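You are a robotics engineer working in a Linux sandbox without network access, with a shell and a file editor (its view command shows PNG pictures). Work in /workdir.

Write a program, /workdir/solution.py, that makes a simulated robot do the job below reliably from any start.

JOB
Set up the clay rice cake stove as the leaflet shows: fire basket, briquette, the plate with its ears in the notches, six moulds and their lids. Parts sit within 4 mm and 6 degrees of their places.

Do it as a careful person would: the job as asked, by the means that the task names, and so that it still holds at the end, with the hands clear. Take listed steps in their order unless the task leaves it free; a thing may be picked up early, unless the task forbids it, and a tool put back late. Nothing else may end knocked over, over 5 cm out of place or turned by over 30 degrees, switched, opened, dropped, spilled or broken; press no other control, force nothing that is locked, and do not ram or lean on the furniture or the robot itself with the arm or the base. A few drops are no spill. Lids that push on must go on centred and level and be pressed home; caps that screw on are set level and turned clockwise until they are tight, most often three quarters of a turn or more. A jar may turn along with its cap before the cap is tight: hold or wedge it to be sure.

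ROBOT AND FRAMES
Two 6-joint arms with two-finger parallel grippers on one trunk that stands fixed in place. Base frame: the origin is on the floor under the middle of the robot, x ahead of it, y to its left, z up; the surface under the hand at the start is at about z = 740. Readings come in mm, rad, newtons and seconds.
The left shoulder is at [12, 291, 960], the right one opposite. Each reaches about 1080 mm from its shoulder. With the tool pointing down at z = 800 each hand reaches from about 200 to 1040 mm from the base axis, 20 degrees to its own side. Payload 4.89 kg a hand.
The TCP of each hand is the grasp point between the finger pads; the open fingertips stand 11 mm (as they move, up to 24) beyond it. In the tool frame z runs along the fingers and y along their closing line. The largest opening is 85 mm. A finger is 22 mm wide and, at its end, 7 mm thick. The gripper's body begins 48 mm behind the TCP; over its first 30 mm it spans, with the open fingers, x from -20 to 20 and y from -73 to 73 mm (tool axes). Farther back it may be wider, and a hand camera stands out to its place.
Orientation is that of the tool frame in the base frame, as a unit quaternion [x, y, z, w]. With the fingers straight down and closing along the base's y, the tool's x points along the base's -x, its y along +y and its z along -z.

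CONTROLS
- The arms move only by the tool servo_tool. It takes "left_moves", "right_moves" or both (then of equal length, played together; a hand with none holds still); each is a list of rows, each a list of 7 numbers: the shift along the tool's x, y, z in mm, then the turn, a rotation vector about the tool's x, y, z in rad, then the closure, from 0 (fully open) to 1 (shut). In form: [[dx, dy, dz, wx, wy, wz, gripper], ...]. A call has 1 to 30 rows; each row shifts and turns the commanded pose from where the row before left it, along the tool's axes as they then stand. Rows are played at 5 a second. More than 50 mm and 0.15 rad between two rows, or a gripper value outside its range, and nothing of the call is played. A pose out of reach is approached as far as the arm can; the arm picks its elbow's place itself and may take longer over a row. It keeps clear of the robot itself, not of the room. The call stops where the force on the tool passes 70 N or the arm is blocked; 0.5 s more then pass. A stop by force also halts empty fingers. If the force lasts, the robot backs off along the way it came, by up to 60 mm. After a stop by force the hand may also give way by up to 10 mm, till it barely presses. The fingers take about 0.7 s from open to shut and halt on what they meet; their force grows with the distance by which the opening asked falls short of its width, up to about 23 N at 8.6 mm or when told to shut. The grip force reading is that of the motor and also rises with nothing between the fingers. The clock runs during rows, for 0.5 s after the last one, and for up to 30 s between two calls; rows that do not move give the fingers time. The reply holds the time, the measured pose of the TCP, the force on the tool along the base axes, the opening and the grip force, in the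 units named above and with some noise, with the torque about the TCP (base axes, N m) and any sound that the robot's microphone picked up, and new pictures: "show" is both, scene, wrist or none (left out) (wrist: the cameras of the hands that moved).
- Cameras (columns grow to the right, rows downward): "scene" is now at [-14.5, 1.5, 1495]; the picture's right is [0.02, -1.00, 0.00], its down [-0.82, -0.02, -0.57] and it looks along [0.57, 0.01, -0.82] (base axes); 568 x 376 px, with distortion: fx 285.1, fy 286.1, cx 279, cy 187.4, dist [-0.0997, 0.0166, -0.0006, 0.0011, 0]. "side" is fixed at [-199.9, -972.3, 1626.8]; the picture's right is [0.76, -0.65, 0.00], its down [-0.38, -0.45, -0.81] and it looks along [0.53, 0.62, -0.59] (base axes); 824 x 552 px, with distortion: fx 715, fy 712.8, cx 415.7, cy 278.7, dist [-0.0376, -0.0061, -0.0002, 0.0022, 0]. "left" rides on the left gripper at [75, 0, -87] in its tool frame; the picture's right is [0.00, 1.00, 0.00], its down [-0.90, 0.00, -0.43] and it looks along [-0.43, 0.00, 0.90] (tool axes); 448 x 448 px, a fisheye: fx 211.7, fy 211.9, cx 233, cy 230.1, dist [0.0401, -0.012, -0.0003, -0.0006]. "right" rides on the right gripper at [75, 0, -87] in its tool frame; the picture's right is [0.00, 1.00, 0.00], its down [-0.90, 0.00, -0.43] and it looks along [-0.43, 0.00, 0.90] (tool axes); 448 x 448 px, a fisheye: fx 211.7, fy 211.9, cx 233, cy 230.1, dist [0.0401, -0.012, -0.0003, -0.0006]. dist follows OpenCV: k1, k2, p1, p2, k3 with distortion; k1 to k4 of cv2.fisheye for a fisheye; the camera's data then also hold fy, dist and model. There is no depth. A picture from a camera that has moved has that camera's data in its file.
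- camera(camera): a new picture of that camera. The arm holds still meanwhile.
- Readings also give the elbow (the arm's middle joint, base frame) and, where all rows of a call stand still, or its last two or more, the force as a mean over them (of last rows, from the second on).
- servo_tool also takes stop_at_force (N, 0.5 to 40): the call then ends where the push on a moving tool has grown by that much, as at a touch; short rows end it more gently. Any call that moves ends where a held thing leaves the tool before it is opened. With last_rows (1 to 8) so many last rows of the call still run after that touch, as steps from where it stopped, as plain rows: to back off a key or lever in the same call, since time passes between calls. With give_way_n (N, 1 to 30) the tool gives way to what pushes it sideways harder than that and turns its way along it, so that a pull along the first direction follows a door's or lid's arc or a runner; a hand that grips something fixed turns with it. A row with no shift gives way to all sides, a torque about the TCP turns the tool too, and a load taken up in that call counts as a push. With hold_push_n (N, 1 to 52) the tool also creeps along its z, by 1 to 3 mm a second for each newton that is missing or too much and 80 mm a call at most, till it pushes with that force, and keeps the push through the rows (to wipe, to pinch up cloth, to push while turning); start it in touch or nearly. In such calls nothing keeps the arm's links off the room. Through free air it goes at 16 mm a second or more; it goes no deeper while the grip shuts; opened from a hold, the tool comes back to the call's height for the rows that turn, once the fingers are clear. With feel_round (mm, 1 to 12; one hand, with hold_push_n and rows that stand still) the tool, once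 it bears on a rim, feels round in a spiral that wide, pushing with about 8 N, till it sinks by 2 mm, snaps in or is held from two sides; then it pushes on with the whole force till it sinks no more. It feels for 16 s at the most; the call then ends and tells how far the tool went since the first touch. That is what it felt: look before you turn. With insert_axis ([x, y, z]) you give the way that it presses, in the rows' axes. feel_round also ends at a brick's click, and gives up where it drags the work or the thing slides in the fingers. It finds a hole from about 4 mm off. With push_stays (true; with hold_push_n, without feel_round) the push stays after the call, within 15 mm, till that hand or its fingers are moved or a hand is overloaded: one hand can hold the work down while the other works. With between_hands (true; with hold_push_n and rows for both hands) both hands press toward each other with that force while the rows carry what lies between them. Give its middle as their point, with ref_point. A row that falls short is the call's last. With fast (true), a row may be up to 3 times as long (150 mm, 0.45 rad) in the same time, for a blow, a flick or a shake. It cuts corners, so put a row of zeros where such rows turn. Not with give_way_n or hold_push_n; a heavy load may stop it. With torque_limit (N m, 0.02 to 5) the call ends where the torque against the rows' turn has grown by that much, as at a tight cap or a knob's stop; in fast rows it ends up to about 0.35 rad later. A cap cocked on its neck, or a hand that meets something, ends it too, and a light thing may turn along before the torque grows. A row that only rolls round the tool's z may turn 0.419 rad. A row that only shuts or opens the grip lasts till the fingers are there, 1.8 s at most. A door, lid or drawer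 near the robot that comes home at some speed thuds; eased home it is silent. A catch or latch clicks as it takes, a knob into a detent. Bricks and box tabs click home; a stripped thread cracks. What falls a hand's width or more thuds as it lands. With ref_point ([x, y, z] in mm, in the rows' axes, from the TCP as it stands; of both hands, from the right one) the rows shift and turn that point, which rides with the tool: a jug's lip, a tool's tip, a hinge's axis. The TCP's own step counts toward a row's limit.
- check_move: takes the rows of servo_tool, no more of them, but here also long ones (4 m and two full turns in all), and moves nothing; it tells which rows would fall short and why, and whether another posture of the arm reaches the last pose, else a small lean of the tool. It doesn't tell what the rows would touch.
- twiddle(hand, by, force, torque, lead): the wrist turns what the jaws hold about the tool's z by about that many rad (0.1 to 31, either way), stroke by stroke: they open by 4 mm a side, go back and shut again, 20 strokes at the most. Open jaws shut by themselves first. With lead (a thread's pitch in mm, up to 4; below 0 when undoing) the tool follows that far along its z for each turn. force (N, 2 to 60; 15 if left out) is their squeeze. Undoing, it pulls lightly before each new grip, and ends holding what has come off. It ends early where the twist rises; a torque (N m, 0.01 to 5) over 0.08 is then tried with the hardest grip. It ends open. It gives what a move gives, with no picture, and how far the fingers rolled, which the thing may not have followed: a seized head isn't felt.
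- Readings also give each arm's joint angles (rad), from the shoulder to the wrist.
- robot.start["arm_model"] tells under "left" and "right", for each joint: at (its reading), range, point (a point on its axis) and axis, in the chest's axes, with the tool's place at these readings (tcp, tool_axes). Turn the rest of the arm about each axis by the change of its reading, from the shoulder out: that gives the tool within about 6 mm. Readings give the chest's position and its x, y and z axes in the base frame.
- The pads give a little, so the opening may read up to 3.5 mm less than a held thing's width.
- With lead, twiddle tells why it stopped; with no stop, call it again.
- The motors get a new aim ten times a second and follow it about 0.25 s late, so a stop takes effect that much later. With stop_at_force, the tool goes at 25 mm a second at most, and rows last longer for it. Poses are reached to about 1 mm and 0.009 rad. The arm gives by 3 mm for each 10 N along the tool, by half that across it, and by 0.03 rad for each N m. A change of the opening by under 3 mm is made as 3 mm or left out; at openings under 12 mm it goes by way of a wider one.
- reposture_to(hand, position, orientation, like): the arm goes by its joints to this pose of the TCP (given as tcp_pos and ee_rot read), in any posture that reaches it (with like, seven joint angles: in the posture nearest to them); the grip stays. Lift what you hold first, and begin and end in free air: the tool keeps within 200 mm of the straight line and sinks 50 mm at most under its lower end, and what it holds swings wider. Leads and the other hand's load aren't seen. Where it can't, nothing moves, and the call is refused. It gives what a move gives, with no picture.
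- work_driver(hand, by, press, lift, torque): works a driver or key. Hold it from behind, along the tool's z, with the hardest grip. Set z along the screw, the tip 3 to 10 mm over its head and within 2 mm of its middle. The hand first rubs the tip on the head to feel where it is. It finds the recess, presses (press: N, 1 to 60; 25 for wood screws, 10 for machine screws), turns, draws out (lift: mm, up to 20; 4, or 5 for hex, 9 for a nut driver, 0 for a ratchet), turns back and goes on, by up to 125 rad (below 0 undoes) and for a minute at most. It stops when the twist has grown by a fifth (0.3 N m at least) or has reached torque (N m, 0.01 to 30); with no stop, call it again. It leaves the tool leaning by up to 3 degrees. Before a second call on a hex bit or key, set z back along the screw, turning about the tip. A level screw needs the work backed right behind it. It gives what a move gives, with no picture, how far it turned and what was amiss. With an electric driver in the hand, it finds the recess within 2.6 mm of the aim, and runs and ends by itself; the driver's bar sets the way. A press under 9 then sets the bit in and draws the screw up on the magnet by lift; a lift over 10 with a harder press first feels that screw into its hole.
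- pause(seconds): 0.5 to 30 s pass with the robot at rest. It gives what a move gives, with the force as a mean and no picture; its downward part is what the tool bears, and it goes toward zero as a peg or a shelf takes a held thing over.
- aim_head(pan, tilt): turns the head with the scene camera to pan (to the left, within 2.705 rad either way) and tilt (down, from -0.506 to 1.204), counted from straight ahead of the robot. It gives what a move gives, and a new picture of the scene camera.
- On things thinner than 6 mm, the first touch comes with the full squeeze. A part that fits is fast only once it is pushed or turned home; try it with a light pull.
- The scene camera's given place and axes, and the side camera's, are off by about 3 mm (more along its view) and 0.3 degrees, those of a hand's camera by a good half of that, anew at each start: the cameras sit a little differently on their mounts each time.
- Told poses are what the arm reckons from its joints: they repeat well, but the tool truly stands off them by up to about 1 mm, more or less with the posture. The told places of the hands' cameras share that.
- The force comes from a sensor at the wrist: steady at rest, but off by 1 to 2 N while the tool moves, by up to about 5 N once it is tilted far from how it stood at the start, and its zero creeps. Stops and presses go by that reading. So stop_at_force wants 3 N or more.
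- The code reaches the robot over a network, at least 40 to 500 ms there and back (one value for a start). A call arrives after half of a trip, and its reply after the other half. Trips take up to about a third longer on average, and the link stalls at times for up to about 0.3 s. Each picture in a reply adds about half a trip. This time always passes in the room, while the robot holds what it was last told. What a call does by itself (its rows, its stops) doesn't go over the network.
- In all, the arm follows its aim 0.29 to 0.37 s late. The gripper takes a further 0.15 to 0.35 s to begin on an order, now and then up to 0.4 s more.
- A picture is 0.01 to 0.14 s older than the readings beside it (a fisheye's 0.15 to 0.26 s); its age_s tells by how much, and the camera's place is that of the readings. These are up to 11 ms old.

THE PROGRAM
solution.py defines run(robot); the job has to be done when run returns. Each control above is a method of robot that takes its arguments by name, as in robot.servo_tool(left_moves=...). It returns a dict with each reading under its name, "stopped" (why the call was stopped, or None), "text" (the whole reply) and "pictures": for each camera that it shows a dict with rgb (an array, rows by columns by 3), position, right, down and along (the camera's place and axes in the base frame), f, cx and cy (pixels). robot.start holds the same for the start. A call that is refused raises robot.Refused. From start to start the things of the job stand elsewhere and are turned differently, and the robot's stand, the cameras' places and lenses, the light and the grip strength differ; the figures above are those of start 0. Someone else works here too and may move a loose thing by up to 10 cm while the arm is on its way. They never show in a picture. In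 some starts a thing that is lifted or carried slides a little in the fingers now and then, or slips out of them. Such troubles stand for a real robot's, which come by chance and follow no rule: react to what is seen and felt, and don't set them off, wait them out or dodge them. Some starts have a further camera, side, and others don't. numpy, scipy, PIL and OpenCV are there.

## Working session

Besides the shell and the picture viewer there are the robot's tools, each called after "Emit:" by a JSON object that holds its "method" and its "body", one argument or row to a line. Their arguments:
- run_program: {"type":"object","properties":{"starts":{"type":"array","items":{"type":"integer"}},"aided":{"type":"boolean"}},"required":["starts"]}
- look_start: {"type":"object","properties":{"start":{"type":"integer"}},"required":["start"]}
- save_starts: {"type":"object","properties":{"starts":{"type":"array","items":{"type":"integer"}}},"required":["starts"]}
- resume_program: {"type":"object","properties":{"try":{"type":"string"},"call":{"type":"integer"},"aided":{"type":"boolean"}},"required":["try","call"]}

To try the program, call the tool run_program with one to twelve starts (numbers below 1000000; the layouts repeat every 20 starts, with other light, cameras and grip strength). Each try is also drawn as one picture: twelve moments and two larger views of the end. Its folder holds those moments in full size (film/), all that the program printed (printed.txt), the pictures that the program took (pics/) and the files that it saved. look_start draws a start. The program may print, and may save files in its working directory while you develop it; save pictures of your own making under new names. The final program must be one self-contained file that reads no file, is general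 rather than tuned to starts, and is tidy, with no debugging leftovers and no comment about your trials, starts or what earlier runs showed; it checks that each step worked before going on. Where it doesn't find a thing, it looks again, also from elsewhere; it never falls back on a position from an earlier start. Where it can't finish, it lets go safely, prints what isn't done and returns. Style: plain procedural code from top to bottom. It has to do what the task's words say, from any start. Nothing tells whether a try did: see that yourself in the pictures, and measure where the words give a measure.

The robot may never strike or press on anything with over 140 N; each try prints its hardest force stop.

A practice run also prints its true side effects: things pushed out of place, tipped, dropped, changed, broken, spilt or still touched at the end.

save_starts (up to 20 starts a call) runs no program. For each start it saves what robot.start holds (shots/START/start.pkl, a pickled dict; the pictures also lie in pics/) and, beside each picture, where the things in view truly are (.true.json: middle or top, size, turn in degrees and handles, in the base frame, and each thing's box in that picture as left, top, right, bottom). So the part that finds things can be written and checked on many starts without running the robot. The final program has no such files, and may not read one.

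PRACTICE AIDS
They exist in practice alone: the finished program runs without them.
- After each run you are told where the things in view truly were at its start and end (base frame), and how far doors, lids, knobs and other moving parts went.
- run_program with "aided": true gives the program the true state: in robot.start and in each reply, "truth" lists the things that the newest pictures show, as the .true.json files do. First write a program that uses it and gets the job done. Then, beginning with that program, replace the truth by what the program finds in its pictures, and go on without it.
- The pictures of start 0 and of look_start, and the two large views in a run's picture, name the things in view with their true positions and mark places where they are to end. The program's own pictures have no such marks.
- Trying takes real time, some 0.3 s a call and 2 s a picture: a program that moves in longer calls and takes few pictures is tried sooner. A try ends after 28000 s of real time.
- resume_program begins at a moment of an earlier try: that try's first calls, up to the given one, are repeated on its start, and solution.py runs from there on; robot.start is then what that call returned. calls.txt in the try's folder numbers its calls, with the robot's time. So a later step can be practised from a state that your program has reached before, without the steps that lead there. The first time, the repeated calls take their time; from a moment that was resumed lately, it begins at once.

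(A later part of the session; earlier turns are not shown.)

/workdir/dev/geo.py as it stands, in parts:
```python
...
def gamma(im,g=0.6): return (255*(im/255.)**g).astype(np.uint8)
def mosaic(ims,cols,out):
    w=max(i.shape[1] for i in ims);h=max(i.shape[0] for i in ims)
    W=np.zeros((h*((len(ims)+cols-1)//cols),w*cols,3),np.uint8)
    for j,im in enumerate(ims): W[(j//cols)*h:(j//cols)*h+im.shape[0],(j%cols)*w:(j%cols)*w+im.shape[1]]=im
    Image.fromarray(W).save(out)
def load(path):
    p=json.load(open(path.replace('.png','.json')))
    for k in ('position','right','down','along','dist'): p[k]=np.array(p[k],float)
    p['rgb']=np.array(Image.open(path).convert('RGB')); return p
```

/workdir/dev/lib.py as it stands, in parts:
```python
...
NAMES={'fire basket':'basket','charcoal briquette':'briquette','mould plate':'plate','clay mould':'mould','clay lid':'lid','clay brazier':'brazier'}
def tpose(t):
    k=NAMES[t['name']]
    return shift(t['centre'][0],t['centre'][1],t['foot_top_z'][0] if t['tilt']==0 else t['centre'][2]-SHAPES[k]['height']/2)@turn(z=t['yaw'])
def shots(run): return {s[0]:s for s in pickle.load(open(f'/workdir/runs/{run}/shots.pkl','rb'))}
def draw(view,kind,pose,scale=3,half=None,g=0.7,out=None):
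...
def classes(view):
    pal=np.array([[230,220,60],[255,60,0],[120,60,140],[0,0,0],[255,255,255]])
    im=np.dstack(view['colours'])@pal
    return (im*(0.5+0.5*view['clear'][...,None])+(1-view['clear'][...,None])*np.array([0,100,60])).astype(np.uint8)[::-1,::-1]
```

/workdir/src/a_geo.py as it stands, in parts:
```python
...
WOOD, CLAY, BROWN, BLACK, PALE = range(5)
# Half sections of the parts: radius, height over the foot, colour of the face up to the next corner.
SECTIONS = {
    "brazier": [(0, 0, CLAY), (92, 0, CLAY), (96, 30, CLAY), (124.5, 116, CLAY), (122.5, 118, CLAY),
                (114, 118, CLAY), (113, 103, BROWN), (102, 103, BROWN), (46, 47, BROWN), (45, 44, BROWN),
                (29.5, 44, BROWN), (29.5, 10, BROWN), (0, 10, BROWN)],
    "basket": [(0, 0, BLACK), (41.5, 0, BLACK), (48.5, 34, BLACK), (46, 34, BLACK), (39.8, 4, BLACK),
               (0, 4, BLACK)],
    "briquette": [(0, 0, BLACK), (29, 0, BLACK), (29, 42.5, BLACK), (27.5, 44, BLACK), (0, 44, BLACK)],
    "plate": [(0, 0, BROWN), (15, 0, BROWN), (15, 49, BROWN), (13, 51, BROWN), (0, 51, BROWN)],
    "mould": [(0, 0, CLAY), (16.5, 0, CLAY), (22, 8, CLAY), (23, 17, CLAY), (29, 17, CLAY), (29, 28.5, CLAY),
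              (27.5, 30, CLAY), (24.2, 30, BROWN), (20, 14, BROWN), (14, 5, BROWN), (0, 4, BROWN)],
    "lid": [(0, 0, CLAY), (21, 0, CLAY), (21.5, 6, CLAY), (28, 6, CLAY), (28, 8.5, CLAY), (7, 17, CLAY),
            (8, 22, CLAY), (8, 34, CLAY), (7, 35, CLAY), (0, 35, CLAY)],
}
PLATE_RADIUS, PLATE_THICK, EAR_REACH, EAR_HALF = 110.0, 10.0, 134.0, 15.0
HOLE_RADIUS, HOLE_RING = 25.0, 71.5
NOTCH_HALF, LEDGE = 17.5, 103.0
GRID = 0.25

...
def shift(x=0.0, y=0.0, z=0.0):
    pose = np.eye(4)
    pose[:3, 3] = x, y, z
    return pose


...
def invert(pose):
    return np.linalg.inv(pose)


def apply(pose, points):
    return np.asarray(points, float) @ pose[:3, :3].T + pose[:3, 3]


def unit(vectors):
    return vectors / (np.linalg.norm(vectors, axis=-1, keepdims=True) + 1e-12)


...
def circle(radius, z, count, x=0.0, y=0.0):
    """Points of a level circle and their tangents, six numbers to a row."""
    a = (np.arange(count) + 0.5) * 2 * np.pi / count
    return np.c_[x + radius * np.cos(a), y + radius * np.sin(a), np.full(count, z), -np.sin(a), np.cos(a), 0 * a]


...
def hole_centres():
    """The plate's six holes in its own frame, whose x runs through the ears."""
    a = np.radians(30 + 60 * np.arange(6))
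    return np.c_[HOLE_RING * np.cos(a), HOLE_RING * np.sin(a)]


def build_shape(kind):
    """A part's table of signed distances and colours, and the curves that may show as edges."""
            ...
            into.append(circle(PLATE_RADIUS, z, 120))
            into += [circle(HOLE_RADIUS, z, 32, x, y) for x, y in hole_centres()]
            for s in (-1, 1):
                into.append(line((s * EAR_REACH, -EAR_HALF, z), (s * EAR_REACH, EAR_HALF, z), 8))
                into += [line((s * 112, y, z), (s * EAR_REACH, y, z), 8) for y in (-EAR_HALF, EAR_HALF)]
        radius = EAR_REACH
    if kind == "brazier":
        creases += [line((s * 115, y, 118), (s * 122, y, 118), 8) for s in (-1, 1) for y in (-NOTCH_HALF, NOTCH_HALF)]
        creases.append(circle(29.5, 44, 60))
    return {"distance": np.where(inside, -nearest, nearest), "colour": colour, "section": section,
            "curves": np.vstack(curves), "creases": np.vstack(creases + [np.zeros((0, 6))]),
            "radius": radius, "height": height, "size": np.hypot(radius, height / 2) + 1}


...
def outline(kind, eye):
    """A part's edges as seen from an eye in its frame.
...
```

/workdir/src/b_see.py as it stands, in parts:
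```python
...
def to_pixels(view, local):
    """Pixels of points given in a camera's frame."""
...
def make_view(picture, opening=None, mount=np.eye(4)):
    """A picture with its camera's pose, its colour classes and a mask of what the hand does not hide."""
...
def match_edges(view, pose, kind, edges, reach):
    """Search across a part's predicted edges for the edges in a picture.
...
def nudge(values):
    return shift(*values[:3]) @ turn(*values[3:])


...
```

View /workdir/dev/a.png

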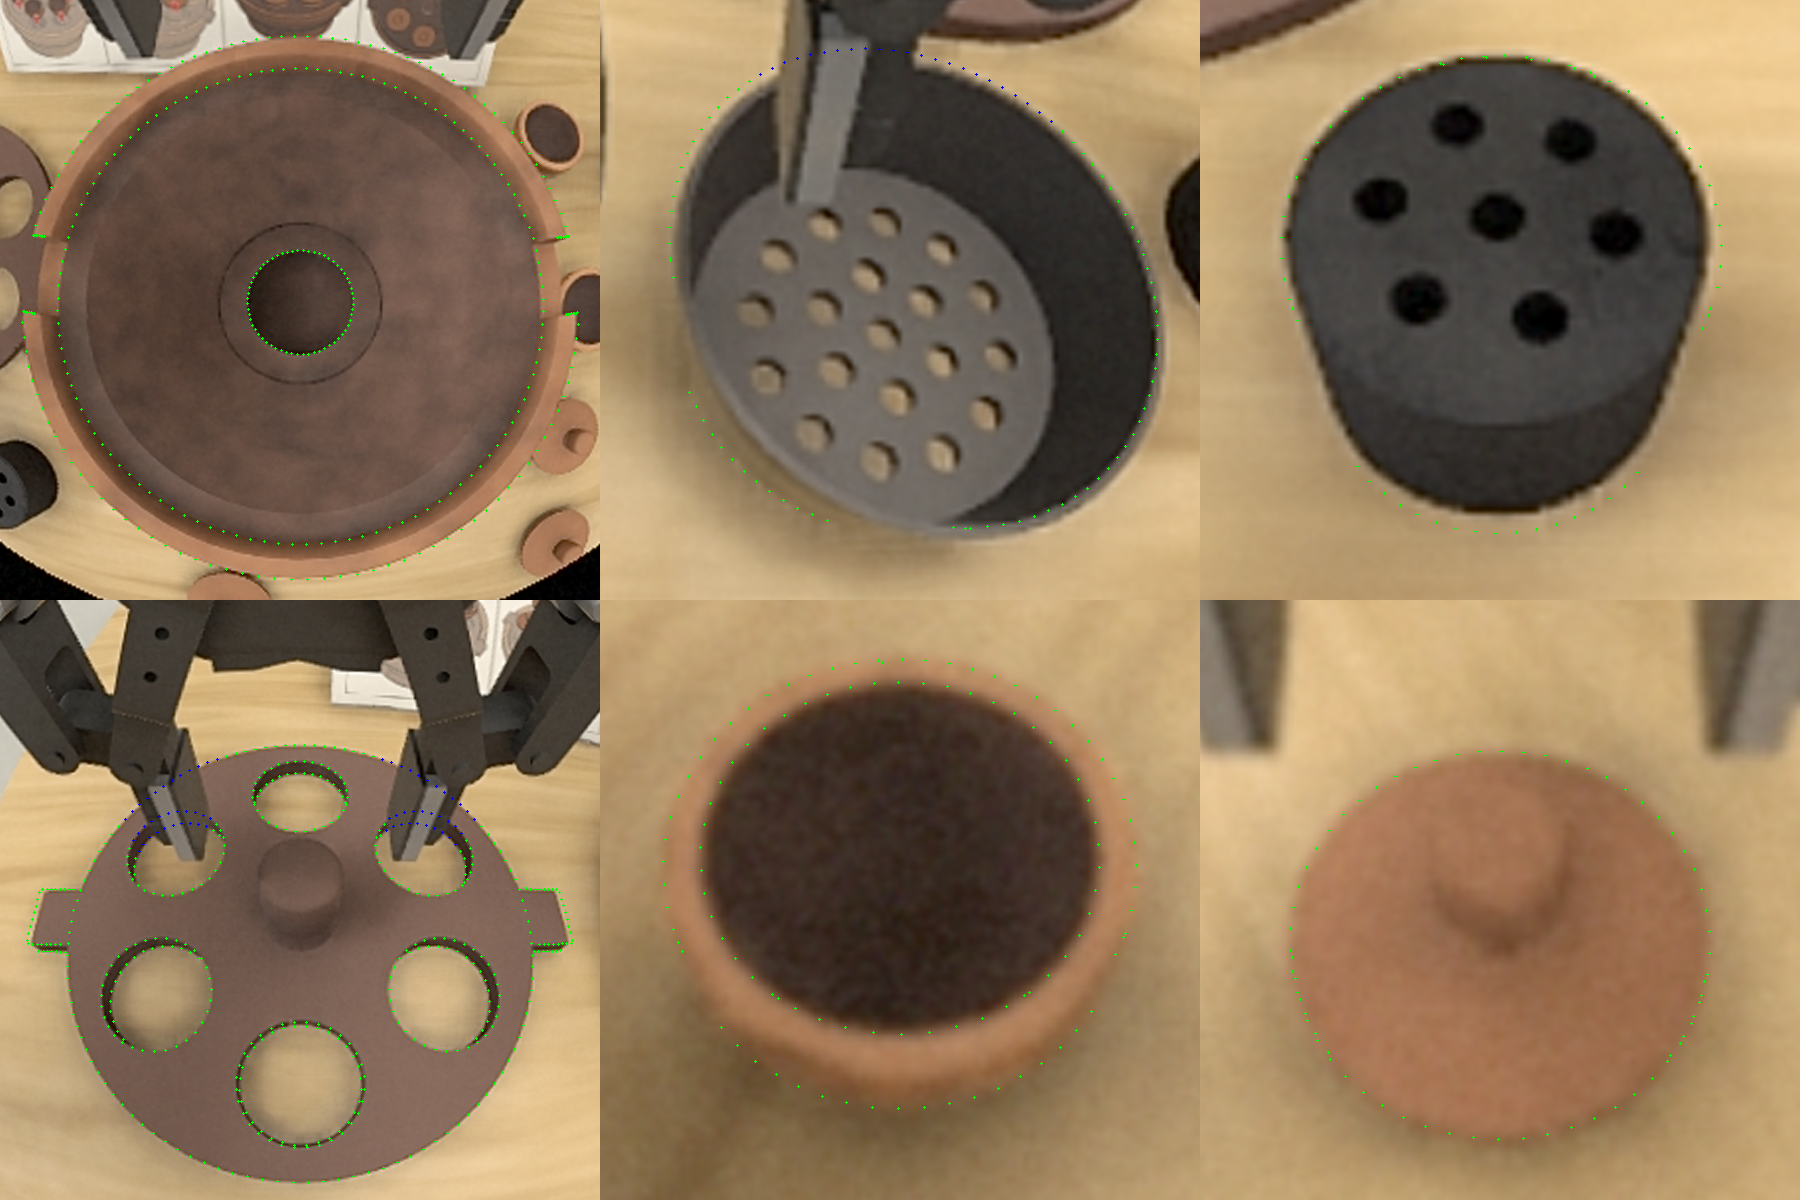

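```bash
cd /workdir && cat > dev/cal.py <<'EOF'
from lib import *
import lib
np.set_printoptions(precision=2,suppress=True,linewidth=200)
RUNS=['005_start0','006_start1','006_start9','006_start10']
obs=[]
for run in RUNS:
    S=shots(run)
    for name,(n,pic,T,p,R,o) in S.items():
        if p is None or not any(k in name for k in ('hover','brazier','survey','plate_left','plate_right','_after')): continue
        hand='right' if ('mould' in name or 'lid' in name or 'right' in name) else 'left'
        v=make_view(pic,o); v['colours']=[c.astype(np.float32) for c in v['colours']]
        items=[]
        for t in T:
            k=NAMES.get(t['name'])
            if not k or t['tilt']!=0: continue
            P=tpose(t); d=np.linalg.norm(P[:3,3]-v['pose'][:3,3])
            if d>(380 if k in('plate','brazier') else 270): continue
            ontable=abs(P[2,3]-740)<1
            if k=='brazier' and not ('brazier' in name or name in('survey_left','survey_right')): continue
            if not ontable and not (k=='plate' and name.startswith('plate_')): continue
            items.append((k,P))
        if items: obs.append((run,hand,name,v,items))
pickle.dump(obs,open('/tmp/obs.pkl','wb')); print(len(obs),sum(len(o[4]) for o in obs))
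EOF
cd dev && python3 cal.py; ls -la /tmp/obs.pkl; free -m
```

```text
85 235
-rw-r--r-- 1 agent agent 614248732 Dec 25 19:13 /tmp/obs.pkl
               total        used        free      shared  buff/cache   available
Mem:            3984         498        2663          13        1048        3485
Swap:              0           0           0
```

```bash
cd /workdir && cat > dev/cal2.py <<'EOF'
from lib import *
import lib
import scipy.sparse as sp, scipy.sparse.linalg as spl
np.set_printoptions(precision=2,suppress=True,linewidth=200)
obs=pickle.load(open('/tmp/obs.pkl','rb'))
idx={}; sig=[]
def var(key,s):
    if key not in idx: idx[key]=len(sig); sig.append(s)
    return idx[key]
for run,hand,name,v,items in obs:
    for j in range(6): var((run,hand,j),1.5 if j<3 else 0.3)
    for j in range(3): var((run,name,j),0.4)
BASE={k:np.array(s,float) for k,s in SECTIONS.items()}
for k,s in BASE.items():
    for i in range(len(s)):
        var((k,i,0),2 if s[i,0]>0 else 1e-3); var((k,i,1),1e-3 if s[i,1]==0 else 1.0)
PL=['PLATE_RADIUS','PLATE_THICK','EAR_REACH','EAR_HALF','HOLE_RADIUS','HOLE_RING','NOTCH_HALF']
PB={n:getattr(lib,n) for n in PL}
for n in PL: var(n,1)
sig=np.array(sig); x=np.zeros(len(sig))
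for it,reach in enumerate((6,4,3,2.5,2,2)):
    for k in BASE:
        s=BASE[k].copy()
        for i in range(len(s)): s[i,0]+=x[idx[k,i,0]]*(s[i,0]>0); s[i,1]+=x[idx[k,i,1]]
        lib.SECTIONS[k]=s
    for n in PL: setattr(lib,n,PB[n]+x[idx[n]])
    for k in BASE: lib.SHAPES[k]=build_shape(k)
    rows=[];res=[];wts=[];kinds=[]
    for run,hand,name,v,items in obs:
        mi=[idx[run,hand,j] for j in range(6)]; si=[idx[run,name,j] for j in range(3)]
        cam=shift(*x[si])@v['pose']@nudge(x[mi]); mv=dict(v,pose=cam)
        for k,P in items:
            e=outline(k,(invert(P)@cam)[:3,3])
            if not len(e[0]): continue
            pts,nr,found,sure=match_edges(mv,P,k,e,reach)
            if len(pts)<10: continue
            def m(c,p): return ((to_pixels(v,apply(invert(c)@P,p))-found)*nr).sum(1)
            m0=m(cam,pts); J=np.zeros((len(pts),len(sig)))
            for j in range(6): J[:,mi[j]]=(m(cam@nudge(0.01*np.eye(6)[j]),pts)-m0)/0.01
            for j in range(3): J[:,si[j]]=(m(shift(*0.01*np.eye(3)[j])@cam,pts)-m0)/0.01
            def dd(D): return (m(cam,pts+0.01*D)-m0)/0.01
            r=np.hypot(pts[:,0],pts[:,1]); rad=np.c_[pts[:,:2]/r[:,None],0*r]; up=np.array([0,0,1.])
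            jr,jz=dd(rad),dd(up); s=lib.SHAPES[k]['section'][:,:2]; q=np.c_[r,pts[:,2]]
            a,b=s[:-1],s[1:]; tt=np.clip(((q[:,None]-a)*(b-a)).sum(-1)/((b-a)**2).sum(-1),0,1)
            gap=np.linalg.norm(q[:,None]-a-tt[...,None]*(b-a),axis=-1); sg=gap.argmin(1); on=gap.min(1)<0.05
            if k=='brazier':
                notch=(np.abs(np.abs(pts[:,1])-lib.NOTCH_HALF)<1e-6); on&=~notch
                J[:,idx['NOTCH_HALF']]=notch*dd(np.c_[0*r,np.sign(pts[:,1]),0*r])
            for n in np.flatnonzero(on):
                for i,w in ((sg[n],1-tt[n,sg[n]]),(sg[n]+1,tt[n,sg[n]])):
                    J[n,idx[k,i,0]]+=w*jr[n]; J[n,idx[k,i,1]]+=w*jz[n]
            if k=='plate':
                H=hole_centres(); dh=np.linalg.norm(pts[:,None,:2]-H,axis=-1); hc=H[dh.argmin(1)]
                hole=np.abs(dh.min(1)-lib.HOLE_RADIUS)<1e-3; rim=np.abs(r-lib.PLATE_RADIUS)<1e-3
                J[:,idx['PLATE_RADIUS']]=rim*jr; J[:,idx['PLATE_THICK']]=(np.abs(pts[:,2]-lib.PLATE_THICK)<1e-6)*jz
                J[:,idx['HOLE_RADIUS']]=hole*dd(np.c_[unit(pts[:,:2]-hc),0*r]); J[:,idx['HOLE_RING']]=hole*dd(np.c_[unit(hc),0*r])
                J[:,idx['EAR_REACH']]=(np.abs(np.abs(pts[:,0])-lib.EAR_REACH)<1e-6)*dd(np.c_[np.sign(pts[:,0]),0*r,0*r])
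                J[:,idx['EAR_HALF']]=(np.abs(np.abs(pts[:,1])-lib.EAR_HALF)<1e-6)*dd(np.c_[0*r,np.sign(pts[:,1]),0*r])
            rows.append(sp.csr_matrix(J)); res.append(m0); wts.append(sure); kinds+=[k]*len(m0)
    J=sp.vstack(rows); r=np.concatenate(res); su=np.concatenate(wts); kinds=np.array(kinds); step=0*x
    for sc in np.array([1,.6,.4,.3,.3])*reach:
        w=su/(1+((r+J@step)/sc)**2)**2*0.5
        N=(J.T@sp.diags(w)@J).toarray()+np.diag(sig**-2.)
        step=-np.linalg.solve(N,J.T@(w*r)+x/sig**2)
    x+=step; r=r+J@step
    print(it,{k:(round(float(np.median(np.abs(r[kinds==k]))),2),round(float(np.mean((su*np.exp(-.5*r**2))[kinds==k])),2)) for k in BASE})
sd=np.sqrt(np.diag(np.linalg.inv(N)))
for k in BASE:
    print(k,' '.join('(%.1f%s,%.1f%s)'%(BASE[k][i,0]+x[idx[k,i,0]],'?'*int(sd[idx[k,i,0]]>.6),BASE[k][i,1]+x[idx[k,i,1]],'?'*int(sd[idx[k,i,1]]>.6)) for i in range(len(BASE[k]))))
print({n:round(PB[n]+x[idx[n]],2) for n in PL})
M={}
for run in sorted({o[0] for o in obs}):
    for h in('left','right'):
        M[run,h]=x[[idx[run,h,j] for j in range(6)]]; print(run,h,M[run,h])
sh=np.array([x[[idx[o[0],o[2],j] for j in range(3)]] for o in obs]); print(sh.std(0),np.abs(sh).max(0))
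pickle.dump(M,open('/workdir/dev/mounts.pkl','wb'))
EOF
cd dev && time python3 cal2.py
```

```text
0 {'brazier': (0.24, 0.78), 'basket': (0.53, 0.71), 'briquette': (0.32, 0.8), 'plate': (0.32, 0.8), 'mould': (0.33, 0.7), 'lid': (0.35, 0.71)}
1 {'brazier': (0.24, 0.81), 'basket': (0.49, 0.75), 'briquette': (0.48, 0.74), 'plate': (0.26, 0.86), 'mould': (0.31, 0.7), 'lid': (0.3, 0.73)}
2 {'brazier': (0.19, 0.84), 'basket': (0.34, 0.78), 'briquette': (0.33, 0.81), 'plate': (0.23, 0.89), 'mould': (0.3, 0.69), 'lid': (0.31, 0.74)}
3 {'brazier': (0.21, 0.82), 'basket': (0.37, 0.82), 'briquette': (0.6, 0.54), 'plate': (0.22, 0.89), 'mould': (0.3, 0.69), 'lid': (0.32, 0.73)}
4 {'brazier': (0.23, 0.83), 'basket': (0.35, 0.84), 'briquette': (0.61, 0.44), 'plate': (0.22, 0.89), 'mould': (0.3, 0.69), 'lid': (0.32, 0.73)}
5 {'brazier': (0.23, 0.83), 'basket': (0.35, 0.83), 'briquette': (0.76, 0.36), 'plate': (0.22, 0.89), 'mould': (0.3, 0.69), 'lid': (0.32, 0.73)}
brazier (0.0,0.0) (92.0?,0.0) (96.0?,30.0?) (123.7,114.0) (123.0,115.0?) (114.0?,118.0?) (111.7,101.3?) (102.0?,103.0?) (46.0?,47.0?) (45.0?,44.0?) (29.7,44.0?) (29.5?,10.0?) (0.0,10.0?)
basket (0.0,0.0) (39.5,0.0) (48.5,31.2) (45.5?,33.8?) (39.8?,4.0?) (0.0,4.0?)
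briquette (0.0,-0.0) (29.8,-0.0) (28.3,42.3?) (27.5?,44.0?) (0.0,44.0?)
plate (0.0,0.0) (15.1?,-0.0) (15.3,48.3?) (13.0?,51.0?) (-0.0,51.0?)
mould (-0.0,0.0) (19.8,-0.0) (22.0?,8.0?) (23.0?,17.0?) (29.1,16.1) (28.6,26.2) (28.4,26.5) (24.1,26.5) (19.4?,14.1?) (14.0?,5.0?) (0.0,4.0?)
lid (0.0,0.0) (21.0?,0.0) (21.5?,6.0?) (28.4,1.9) (27.9,5.2) (7.0?,17.0?) (9.4?,22.1?) (7.6,30.5) (3.3?,33.9?) (0.0,35.0?)
{'PLATE_RADIUS': np.float64(114.4), 'PLATE_THICK': np.float64(0.33), 'EAR_REACH': np.float64(136.9), 'EAR_HALF': np.float64(15.45), 'HOLE_RADIUS': np.float64(25.97), 'HOLE_RING': np.float64(74.2), 'NOTCH_HALF': np.float64(16.99)}
005_start0 left [ 0.07  0.12  4.75  0.04  0.01 -0.07]
005_start0 right [ 0.59  0.3   4.49 -0.07  0.22  0.01]
006_start1 left [ 0.54 -5.17 -0.87 -0.12  0.07 -0.4 ]
006_start1 right [-0.01 -3.27  3.69  0.12  0.2  -0.  ]
006_start10 left [-0.37 -1.17  1.89 -0.13  0.21 -0.23]
006_start10 right [ 1.69 -0.95 -0.76 -0.07  0.3   0.07]
006_start9 left [-0.33 -1.64  1.72 -0.23 -0.08  0.07]
006_start9 right [ 0.43 -1.73  4.31 -0.25 -0.01  0.07]
[0.53 0.44 0.33] [1.54 1.37 0.93]
real	0m13.740s
user	0m12.771s
sys	0m0.877s
```

```bash
cd /workdir/dev && sed -i "s/var((k,i,1),1e-3 if s\[i,1\]==0 else 1.0)/var((k,i,1),1e-3 if s[i,1] in (0,s[:,1].max()) or k=='brazier' else 0.5)/; s/for n in PL: var(n,1)/for n in PL: var(n,1e-3 if n=='PLATE_THICK' else 1)/" cal2.py && time python3 cal2.py
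```

```text
0 {'brazier': (0.24, 0.79), 'basket': (0.64, 0.7), 'briquette': (0.18, 0.84), 'plate': (0.31, 0.73), 'mould': (0.33, 0.7), 'lid': (0.35, 0.71)}
1 {'brazier': (0.21, 0.83), 'basket': (0.68, 0.68), 'briquette': (0.16, 0.87), 'plate': (0.27, 0.78), 'mould': (0.28, 0.73), 'lid': (0.29, 0.73)}
2 {'brazier': (0.2, 0.84), 'basket': (0.71, 0.61), 'briquette': (0.16, 0.89), 'plate': (0.25, 0.81), 'mould': (0.21, 0.81), 'lid': (0.3, 0.74)}
3 {'brazier': (0.2, 0.85), 'basket': (0.67, 0.62), 'briquette': (0.16, 0.9), 'plate': (0.24, 0.83), 'mould': (0.2, 0.81), 'lid': (0.3, 0.74)}
4 {'brazier': (0.2, 0.85), 'basket': (0.7, 0.61), 'briquette': (0.17, 0.9), 'plate': (0.24, 0.84), 'mould': (0.2, 0.81), 'lid': (0.3, 0.73)}
5 {'brazier': (0.2, 0.85), 'basket': (0.6, 0.6), 'briquette': (0.17, 0.9), 'plate': (0.23, 0.84), 'mould': (0.2, 0.81), 'lid': (0.31, 0.74)}
brazier (0.0,0.0) (92.0?,0.0) (96.0?,30.0) (125.4,116.0) (124.0,118.0) (114.0?,118.0) (113.4,103.0) (102.0?,103.0) (46.0?,47.0) (45.0?,44.0) (29.6,44.0) (29.5?,10.0) (0.0,10.0)
basket (0.0,-0.0) (41.5?,0.0) (49.2,34.0) (46.0?,34.0) (39.8?,4.0) (0.0,4.0)
briquette (-0.0,0.0) (28.6,0.0) (28.8,42.3) (27.5,44.0) (0.0,44.0)
plate (0.0,0.0) (15.0?,-0.0) (15.2,49.0) (13.0?,51.0) (0.0,51.0)
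mould (-0.0,0.0) (17.5,-0.0) (22.5,8.0) (23.0?,17.0) (28.5,17.6) (28.8,29.2) (24.1,30.0) (24.1,30.0) (18.9?,14.0) (14.0?,5.0) (0.0,4.0)
lid (0.0,0.0) (21.0?,0.0) (21.5?,6.0) (28.3,5.4) (28.0,8.7) (7.0?,17.0) (8.8?,22.0) (8.1,33.5) (6.5,35.0) (0.0,35.0)
{'PLATE_RADIUS': np.float64(111.47), 'PLATE_THICK': np.float64(10.0), 'EAR_REACH': np.float64(133.33), 'EAR_HALF': np.float64(14.94), 'HOLE_RADIUS': np.float64(25.28), 'HOLE_RING': np.float64(72.21), 'NOTCH_HALF': np.float64(17.59)}
005_start0 left [-0.17  2.45  0.58 -0.11  0.11  0.17]
005_start0 right [ 0.68  1.85  1.22 -0.08  0.18  0.03]
006_start1 left [ 0.36 -2.36 -4.83 -0.08  0.16 -0.24]
006_start1 right [ 0.27 -1.68  0.19  0.11  0.1   0.05]
006_start10 left [-0.45  1.45 -1.91 -0.1   0.21 -0.14]
006_start10 right [ 1.72  0.54 -4.13 -0.12  0.29  0.06]
006_start9 left [-0.36  0.91 -2.1  -0.22 -0.05  0.04]
006_start9 right [ 0.32 -0.13  0.94 -0.26  0.02  0.04]
[0.33 0.38 0.15] [1.45 1.37 0.43]
real	0m14.630s
user	0m13.484s
sys	0m0.841s
```

```bash
cd /workdir/dev && cat > t8.py <<'EOF'
from lib import *
M=pickle.load(open('mounts.pkl','rb')); ims=[]
for run in ['005_start0','006_start1','006_start9','006_start10']:
    S=shots(run)
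    for name in ('basket_hover','briq_hover' if run!='006_start10' else 'survey_left'):
        n,pic,T,p,R,o=S[name]
        v=make_view(pic,o,nudge(M[run,'left']))
        t=[t for t in T if t['name']=='fire basket'][0]
        ims.append(draw(v,'basket',tpose(t),out=480))
mosaic(ims,4,'a.png')
EOF
python3 t8.py
```

```text
(no output)
```

View /workdir/dev/a.png

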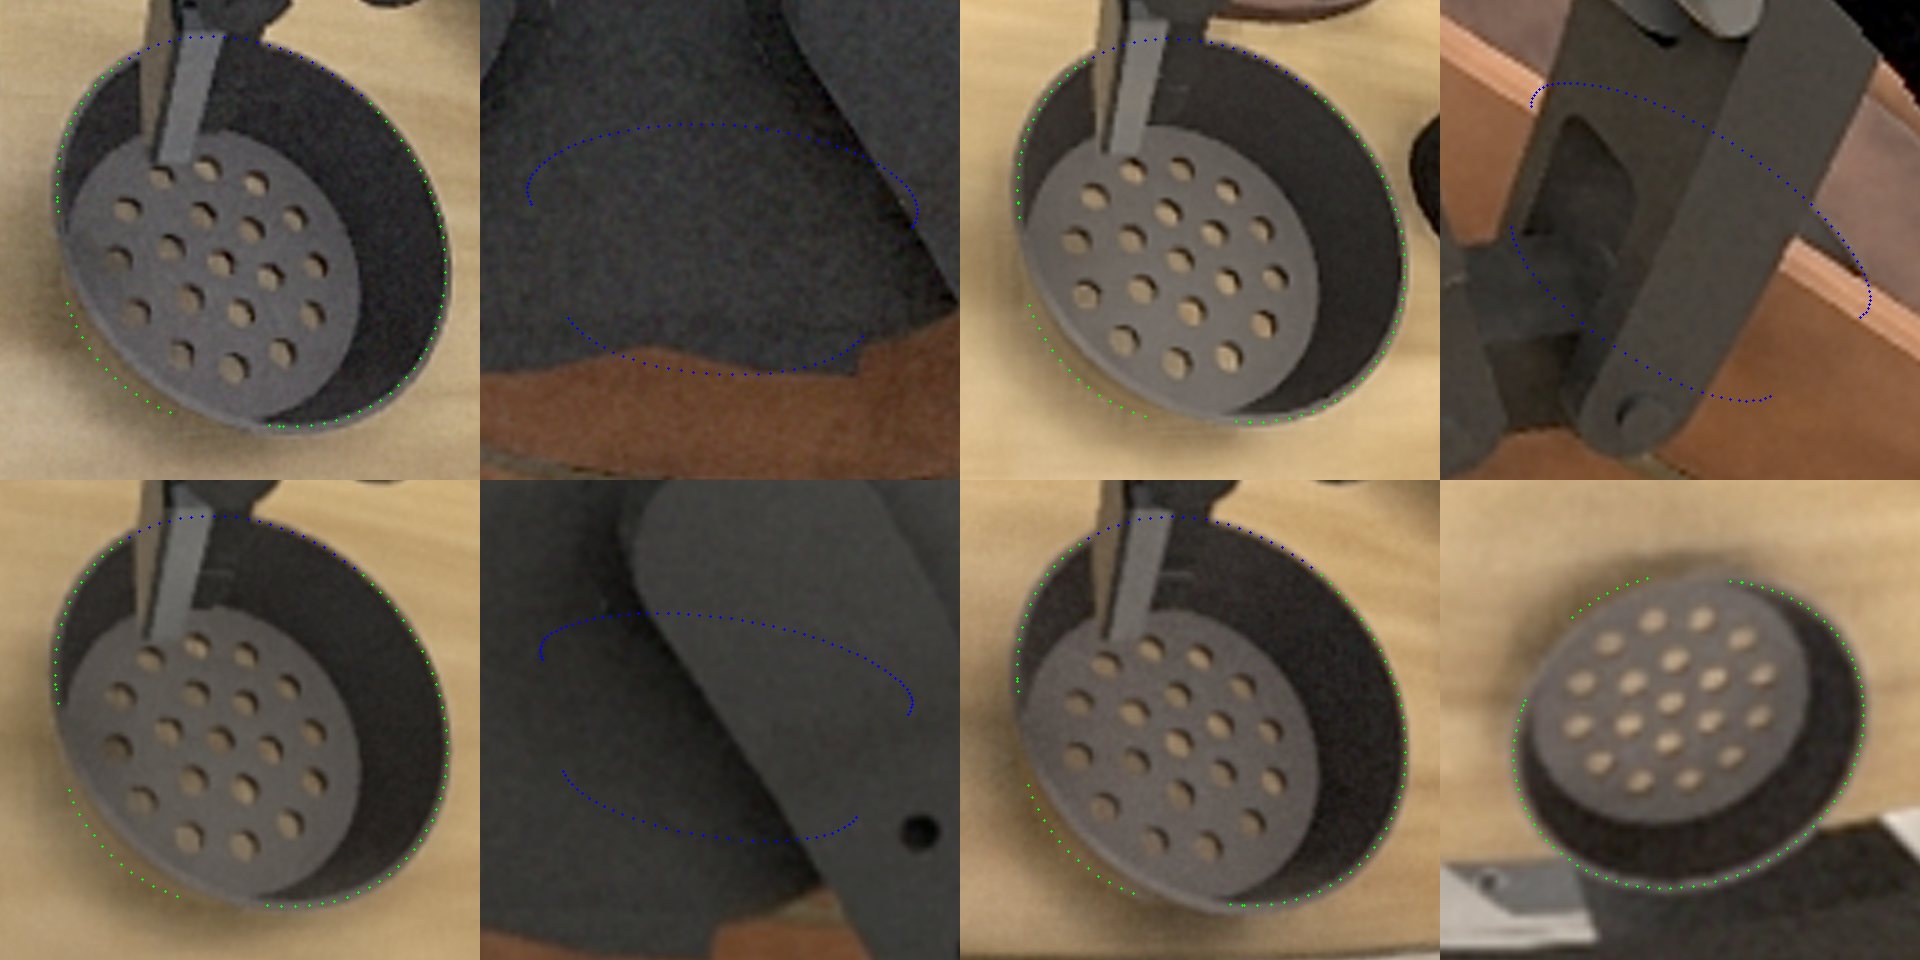

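```bash
cd /workdir && python3 - <<'EOF'
s=open('src/a_geo.py').read()
a=s.index('SECTIONS = {'); b=s.index('GRID = ')
s=s[:a]+'''SECTIONS = {
    "brazier": [(0, 0, CLAY), (92, 0, CLAY), (96, 30, CLAY), (125.4, 116, CLAY), (124, 118, CLAY),
                (114, 118, CLAY), (113.4, 103, BROWN), (102, 103, BROWN), (46, 47, BROWN), (45, 44, BROWN),
                (29.6, 44, BROWN), (29.6, 10, BROWN), (0, 10, BROWN)],
    "basket": [(0, 0, BLACK), (41.5, 0, BLACK), (49.2, 34, BLACK), (46, 34, BLACK), (39.8, 4, BLACK),
               (0, 4, BLACK)],
    "briquette": [(0, 0, BLACK), (28.7, 0, BLACK), (28.7, 44, BLACK), (0, 44, BLACK)],
    "plate": [(0, 0, BROWN), (15.2, 0, BROWN), (15.2, 49, BROWN), (13, 51, BROWN), (0, 51, BROWN)],
    "mould": [(0, 0, CLAY), (17.5, 0, CLAY), (22.5, 8, CLAY), (23, 17, CLAY), (28.7, 17, CLAY), (28.7, 30, CLAY),
              (24.1, 30, BROWN), (19, 14, BROWN), (14, 5, BROWN), (0, 4, BROWN)],
    "lid": [(0, 0, CLAY), (21, 0, CLAY), (21.5, 6, CLAY), (28.2, 6, CLAY), (28.2, 8.5, CLAY), (7, 17, CLAY),
            (8, 22, CLAY), (8, 35, CLAY), (0, 35, CLAY)],
}
PLATE_RADIUS, PLATE_THICK, EAR_REACH, EAR_HALF = 111.4, 10.0, 133.4, 15.0
HOLE_RADIUS, HOLE_RING = 25.2, 72.0
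NOTCH_HALF, LEDGE = 17.5, 103.0
'''+s[b:]
s=s.replace('''        creases.append(circle(29.5, 44, 60))
''','''    creases += [circle(*section[corner, :2], 60) for corner in CREASES.get(kind, ())]
''')
s=s.replace('PLATE_RADIUS, PLATE_THICK, EAR','CREASES = {"brazier": [10], "basket": [2, 4], "briquette": [2]}\nPLATE_RADIUS, PLATE_THICK, EAR',1)
open('src/a_geo.py','w').write(s)
EOF
cd dev && python3 cal2.py | tail -18
```

```text
4 {'brazier': (0.2, 0.85), 'basket': (0.2, 0.75), 'briquette': (0.31, 0.85), 'plate': (0.24, 0.84), 'mould': (0.27, 0.74), 'lid': (0.32, 0.72)}
5 {'brazier': (0.2, 0.85), 'basket': (0.2, 0.75), 'briquette': (0.3, 0.85), 'plate': (0.24, 0.84), 'mould': (0.27, 0.74), 'lid': (0.32, 0.73)}
brazier (0.0,0.0) (92.0?,0.0) (96.0?,30.0) (125.6,116.0) (124.2,118.0) (114.0?,118.0) (113.5,103.0) (102.0?,103.0) (46.0?,47.0) (45.0?,44.0) (29.7,44.0) (29.6?,10.0) (0.0,10.0)
basket (-0.0,0.0) (41.9,-0.0) (47.8,34.0) (46.0?,34.0) (40.9,4.1) (-0.0,4.0)
briquette (0.0,0.0) (28.1,0.0) (28.5,44.0) (0.0,44.0)
plate (0.0,0.0) (15.2?,0.0) (15.2,49.0) (13.0?,51.0) (0.0,51.0)
mould (-0.0,0.0) (17.4,-0.0) (22.5,8.0) (23.0?,17.0) (28.5,17.6) (28.5,30.0) (24.1,30.0) (18.3?,14.0) (14.0?,5.0) (0.0,4.0)
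lid (0.0,0.0) (21.0?,0.0) (21.5?,6.0) (28.3,5.5) (28.0,8.8) (7.0?,17.0) (10.5?,22.0) (7.1,35.0) (0.0,35.0)
{'PLATE_RADIUS': np.float64(111.51), 'PLATE_THICK': np.float64(10.0), 'EAR_REACH': np.float64(133.39), 'EAR_HALF': np.float64(14.95), 'HOLE_RADIUS': np.float64(25.29), 'HOLE_RING': np.float64(72.24), 'NOTCH_HALF': np.float64(17.64)}
005_start0 left [-0.11  3.06  0.61 -0.02  0.11  0.14]
005_start0 right [ 0.58  1.9   1.13 -0.08  0.21  0.03]
006_start1 left [ 0.48 -2.09 -4.93 -0.03  0.14 -0.26]
006_start1 right [ 0.11 -1.61  0.14  0.11  0.15  0.04]
006_start10 left [-0.56  1.82 -1.95 -0.03  0.24 -0.11]
006_start10 right [ 1.68  0.63 -4.18 -0.1   0.29  0.08]
006_start9 left [-0.3   0.9  -2.25 -0.22 -0.06  0.04]
006_start9 right [ 0.4  -0.05  0.88 -0.24 -0.01  0.05]
[0.32 0.36 0.15] [1.38 1.26 0.38]
```

```bash
cd /workdir/dev && cat > t9.py <<'EOF'
from lib import *
for i in range(20):
    T={}
    for f in glob.glob(f'/workdir/shots/{i}/pics/*.true.json'):
        d=json.load(open(f)); d=d if isinstance(d,list) else d.get('things',d)
        for t in d: T[(t['name'],tuple(t.get('centre',t.get('top',[0])) ))]=t
    T=list(T.values())
    ours=[t for t in T if t['name'] in NAMES]; oth=[t for t in T if t['name'] not in NAMES]
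    B=[t for t in T if t['name']=='clay brazier']; B=B[0]['centre'] if B else [457,40,0]
    print(i,B[:2],len(ours),[(t['name'][:14],[int(a-b) for a,b in zip(t['centre'][:2],B)],[int(a) for a in t['size']],t.get('yaw'),int(min(np.hypot(t['centre'][0]-o['centre'][0],t['centre'][1]-o['centre'][1]) for o in ours))) for t in oth if 'centre' in t])
EOF
python3 t9.py
```

```text
0 [557.0, 40.0] 16 []
1 [757.0, -10.0] 16 []
2 [607.0, -10.0] 16 []
3 [607.0, -10.0] 16 []
4 [507.0, -10.0] 16 []
5 [557.0, 90.0] 16 []
6 [557.0, 40.0] 16 []
7 [507.0, -60.0] 16 []
8 [507.0, 40.0] 16 []
9 [557.0, 140.0] 16 []
10 [457.0, -60.0] 16 []
11 [457.0, 40.0] 16 []
12 [557.0, 40.0] 16 []
13 [457, 40] 15 [('leaflet', [281, 44], [420, 193, 265], -86.0, 283)]
14 [507.0, 40.0] 16 []
15 [457.0, -10.0] 16 []
16 [507.0, 40.0] 16 []
17 [557.0, 40.0] 16 []
18 [607.0, 140.0] 16 []
19 [457.0, 90.0] 16 []
```

```bash
cd /workdir/dev && cat > t10.py <<'EOF'
from lib import *
ims=[]
for run in ['006_start1','006_start9','006_start10']:
    S=shots(run)
    for name in ('survey_left','survey_right'):
        n,pic,T,p,R,o=S[name]; v=make_view(pic,o)
        ims+= [gamma(pic['rgb'],.8)[::-1,::-1],classes(v)]
mosaic(ims,4,'a.png')
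EOF
python3 t10.py
```

```text
(no output)
```

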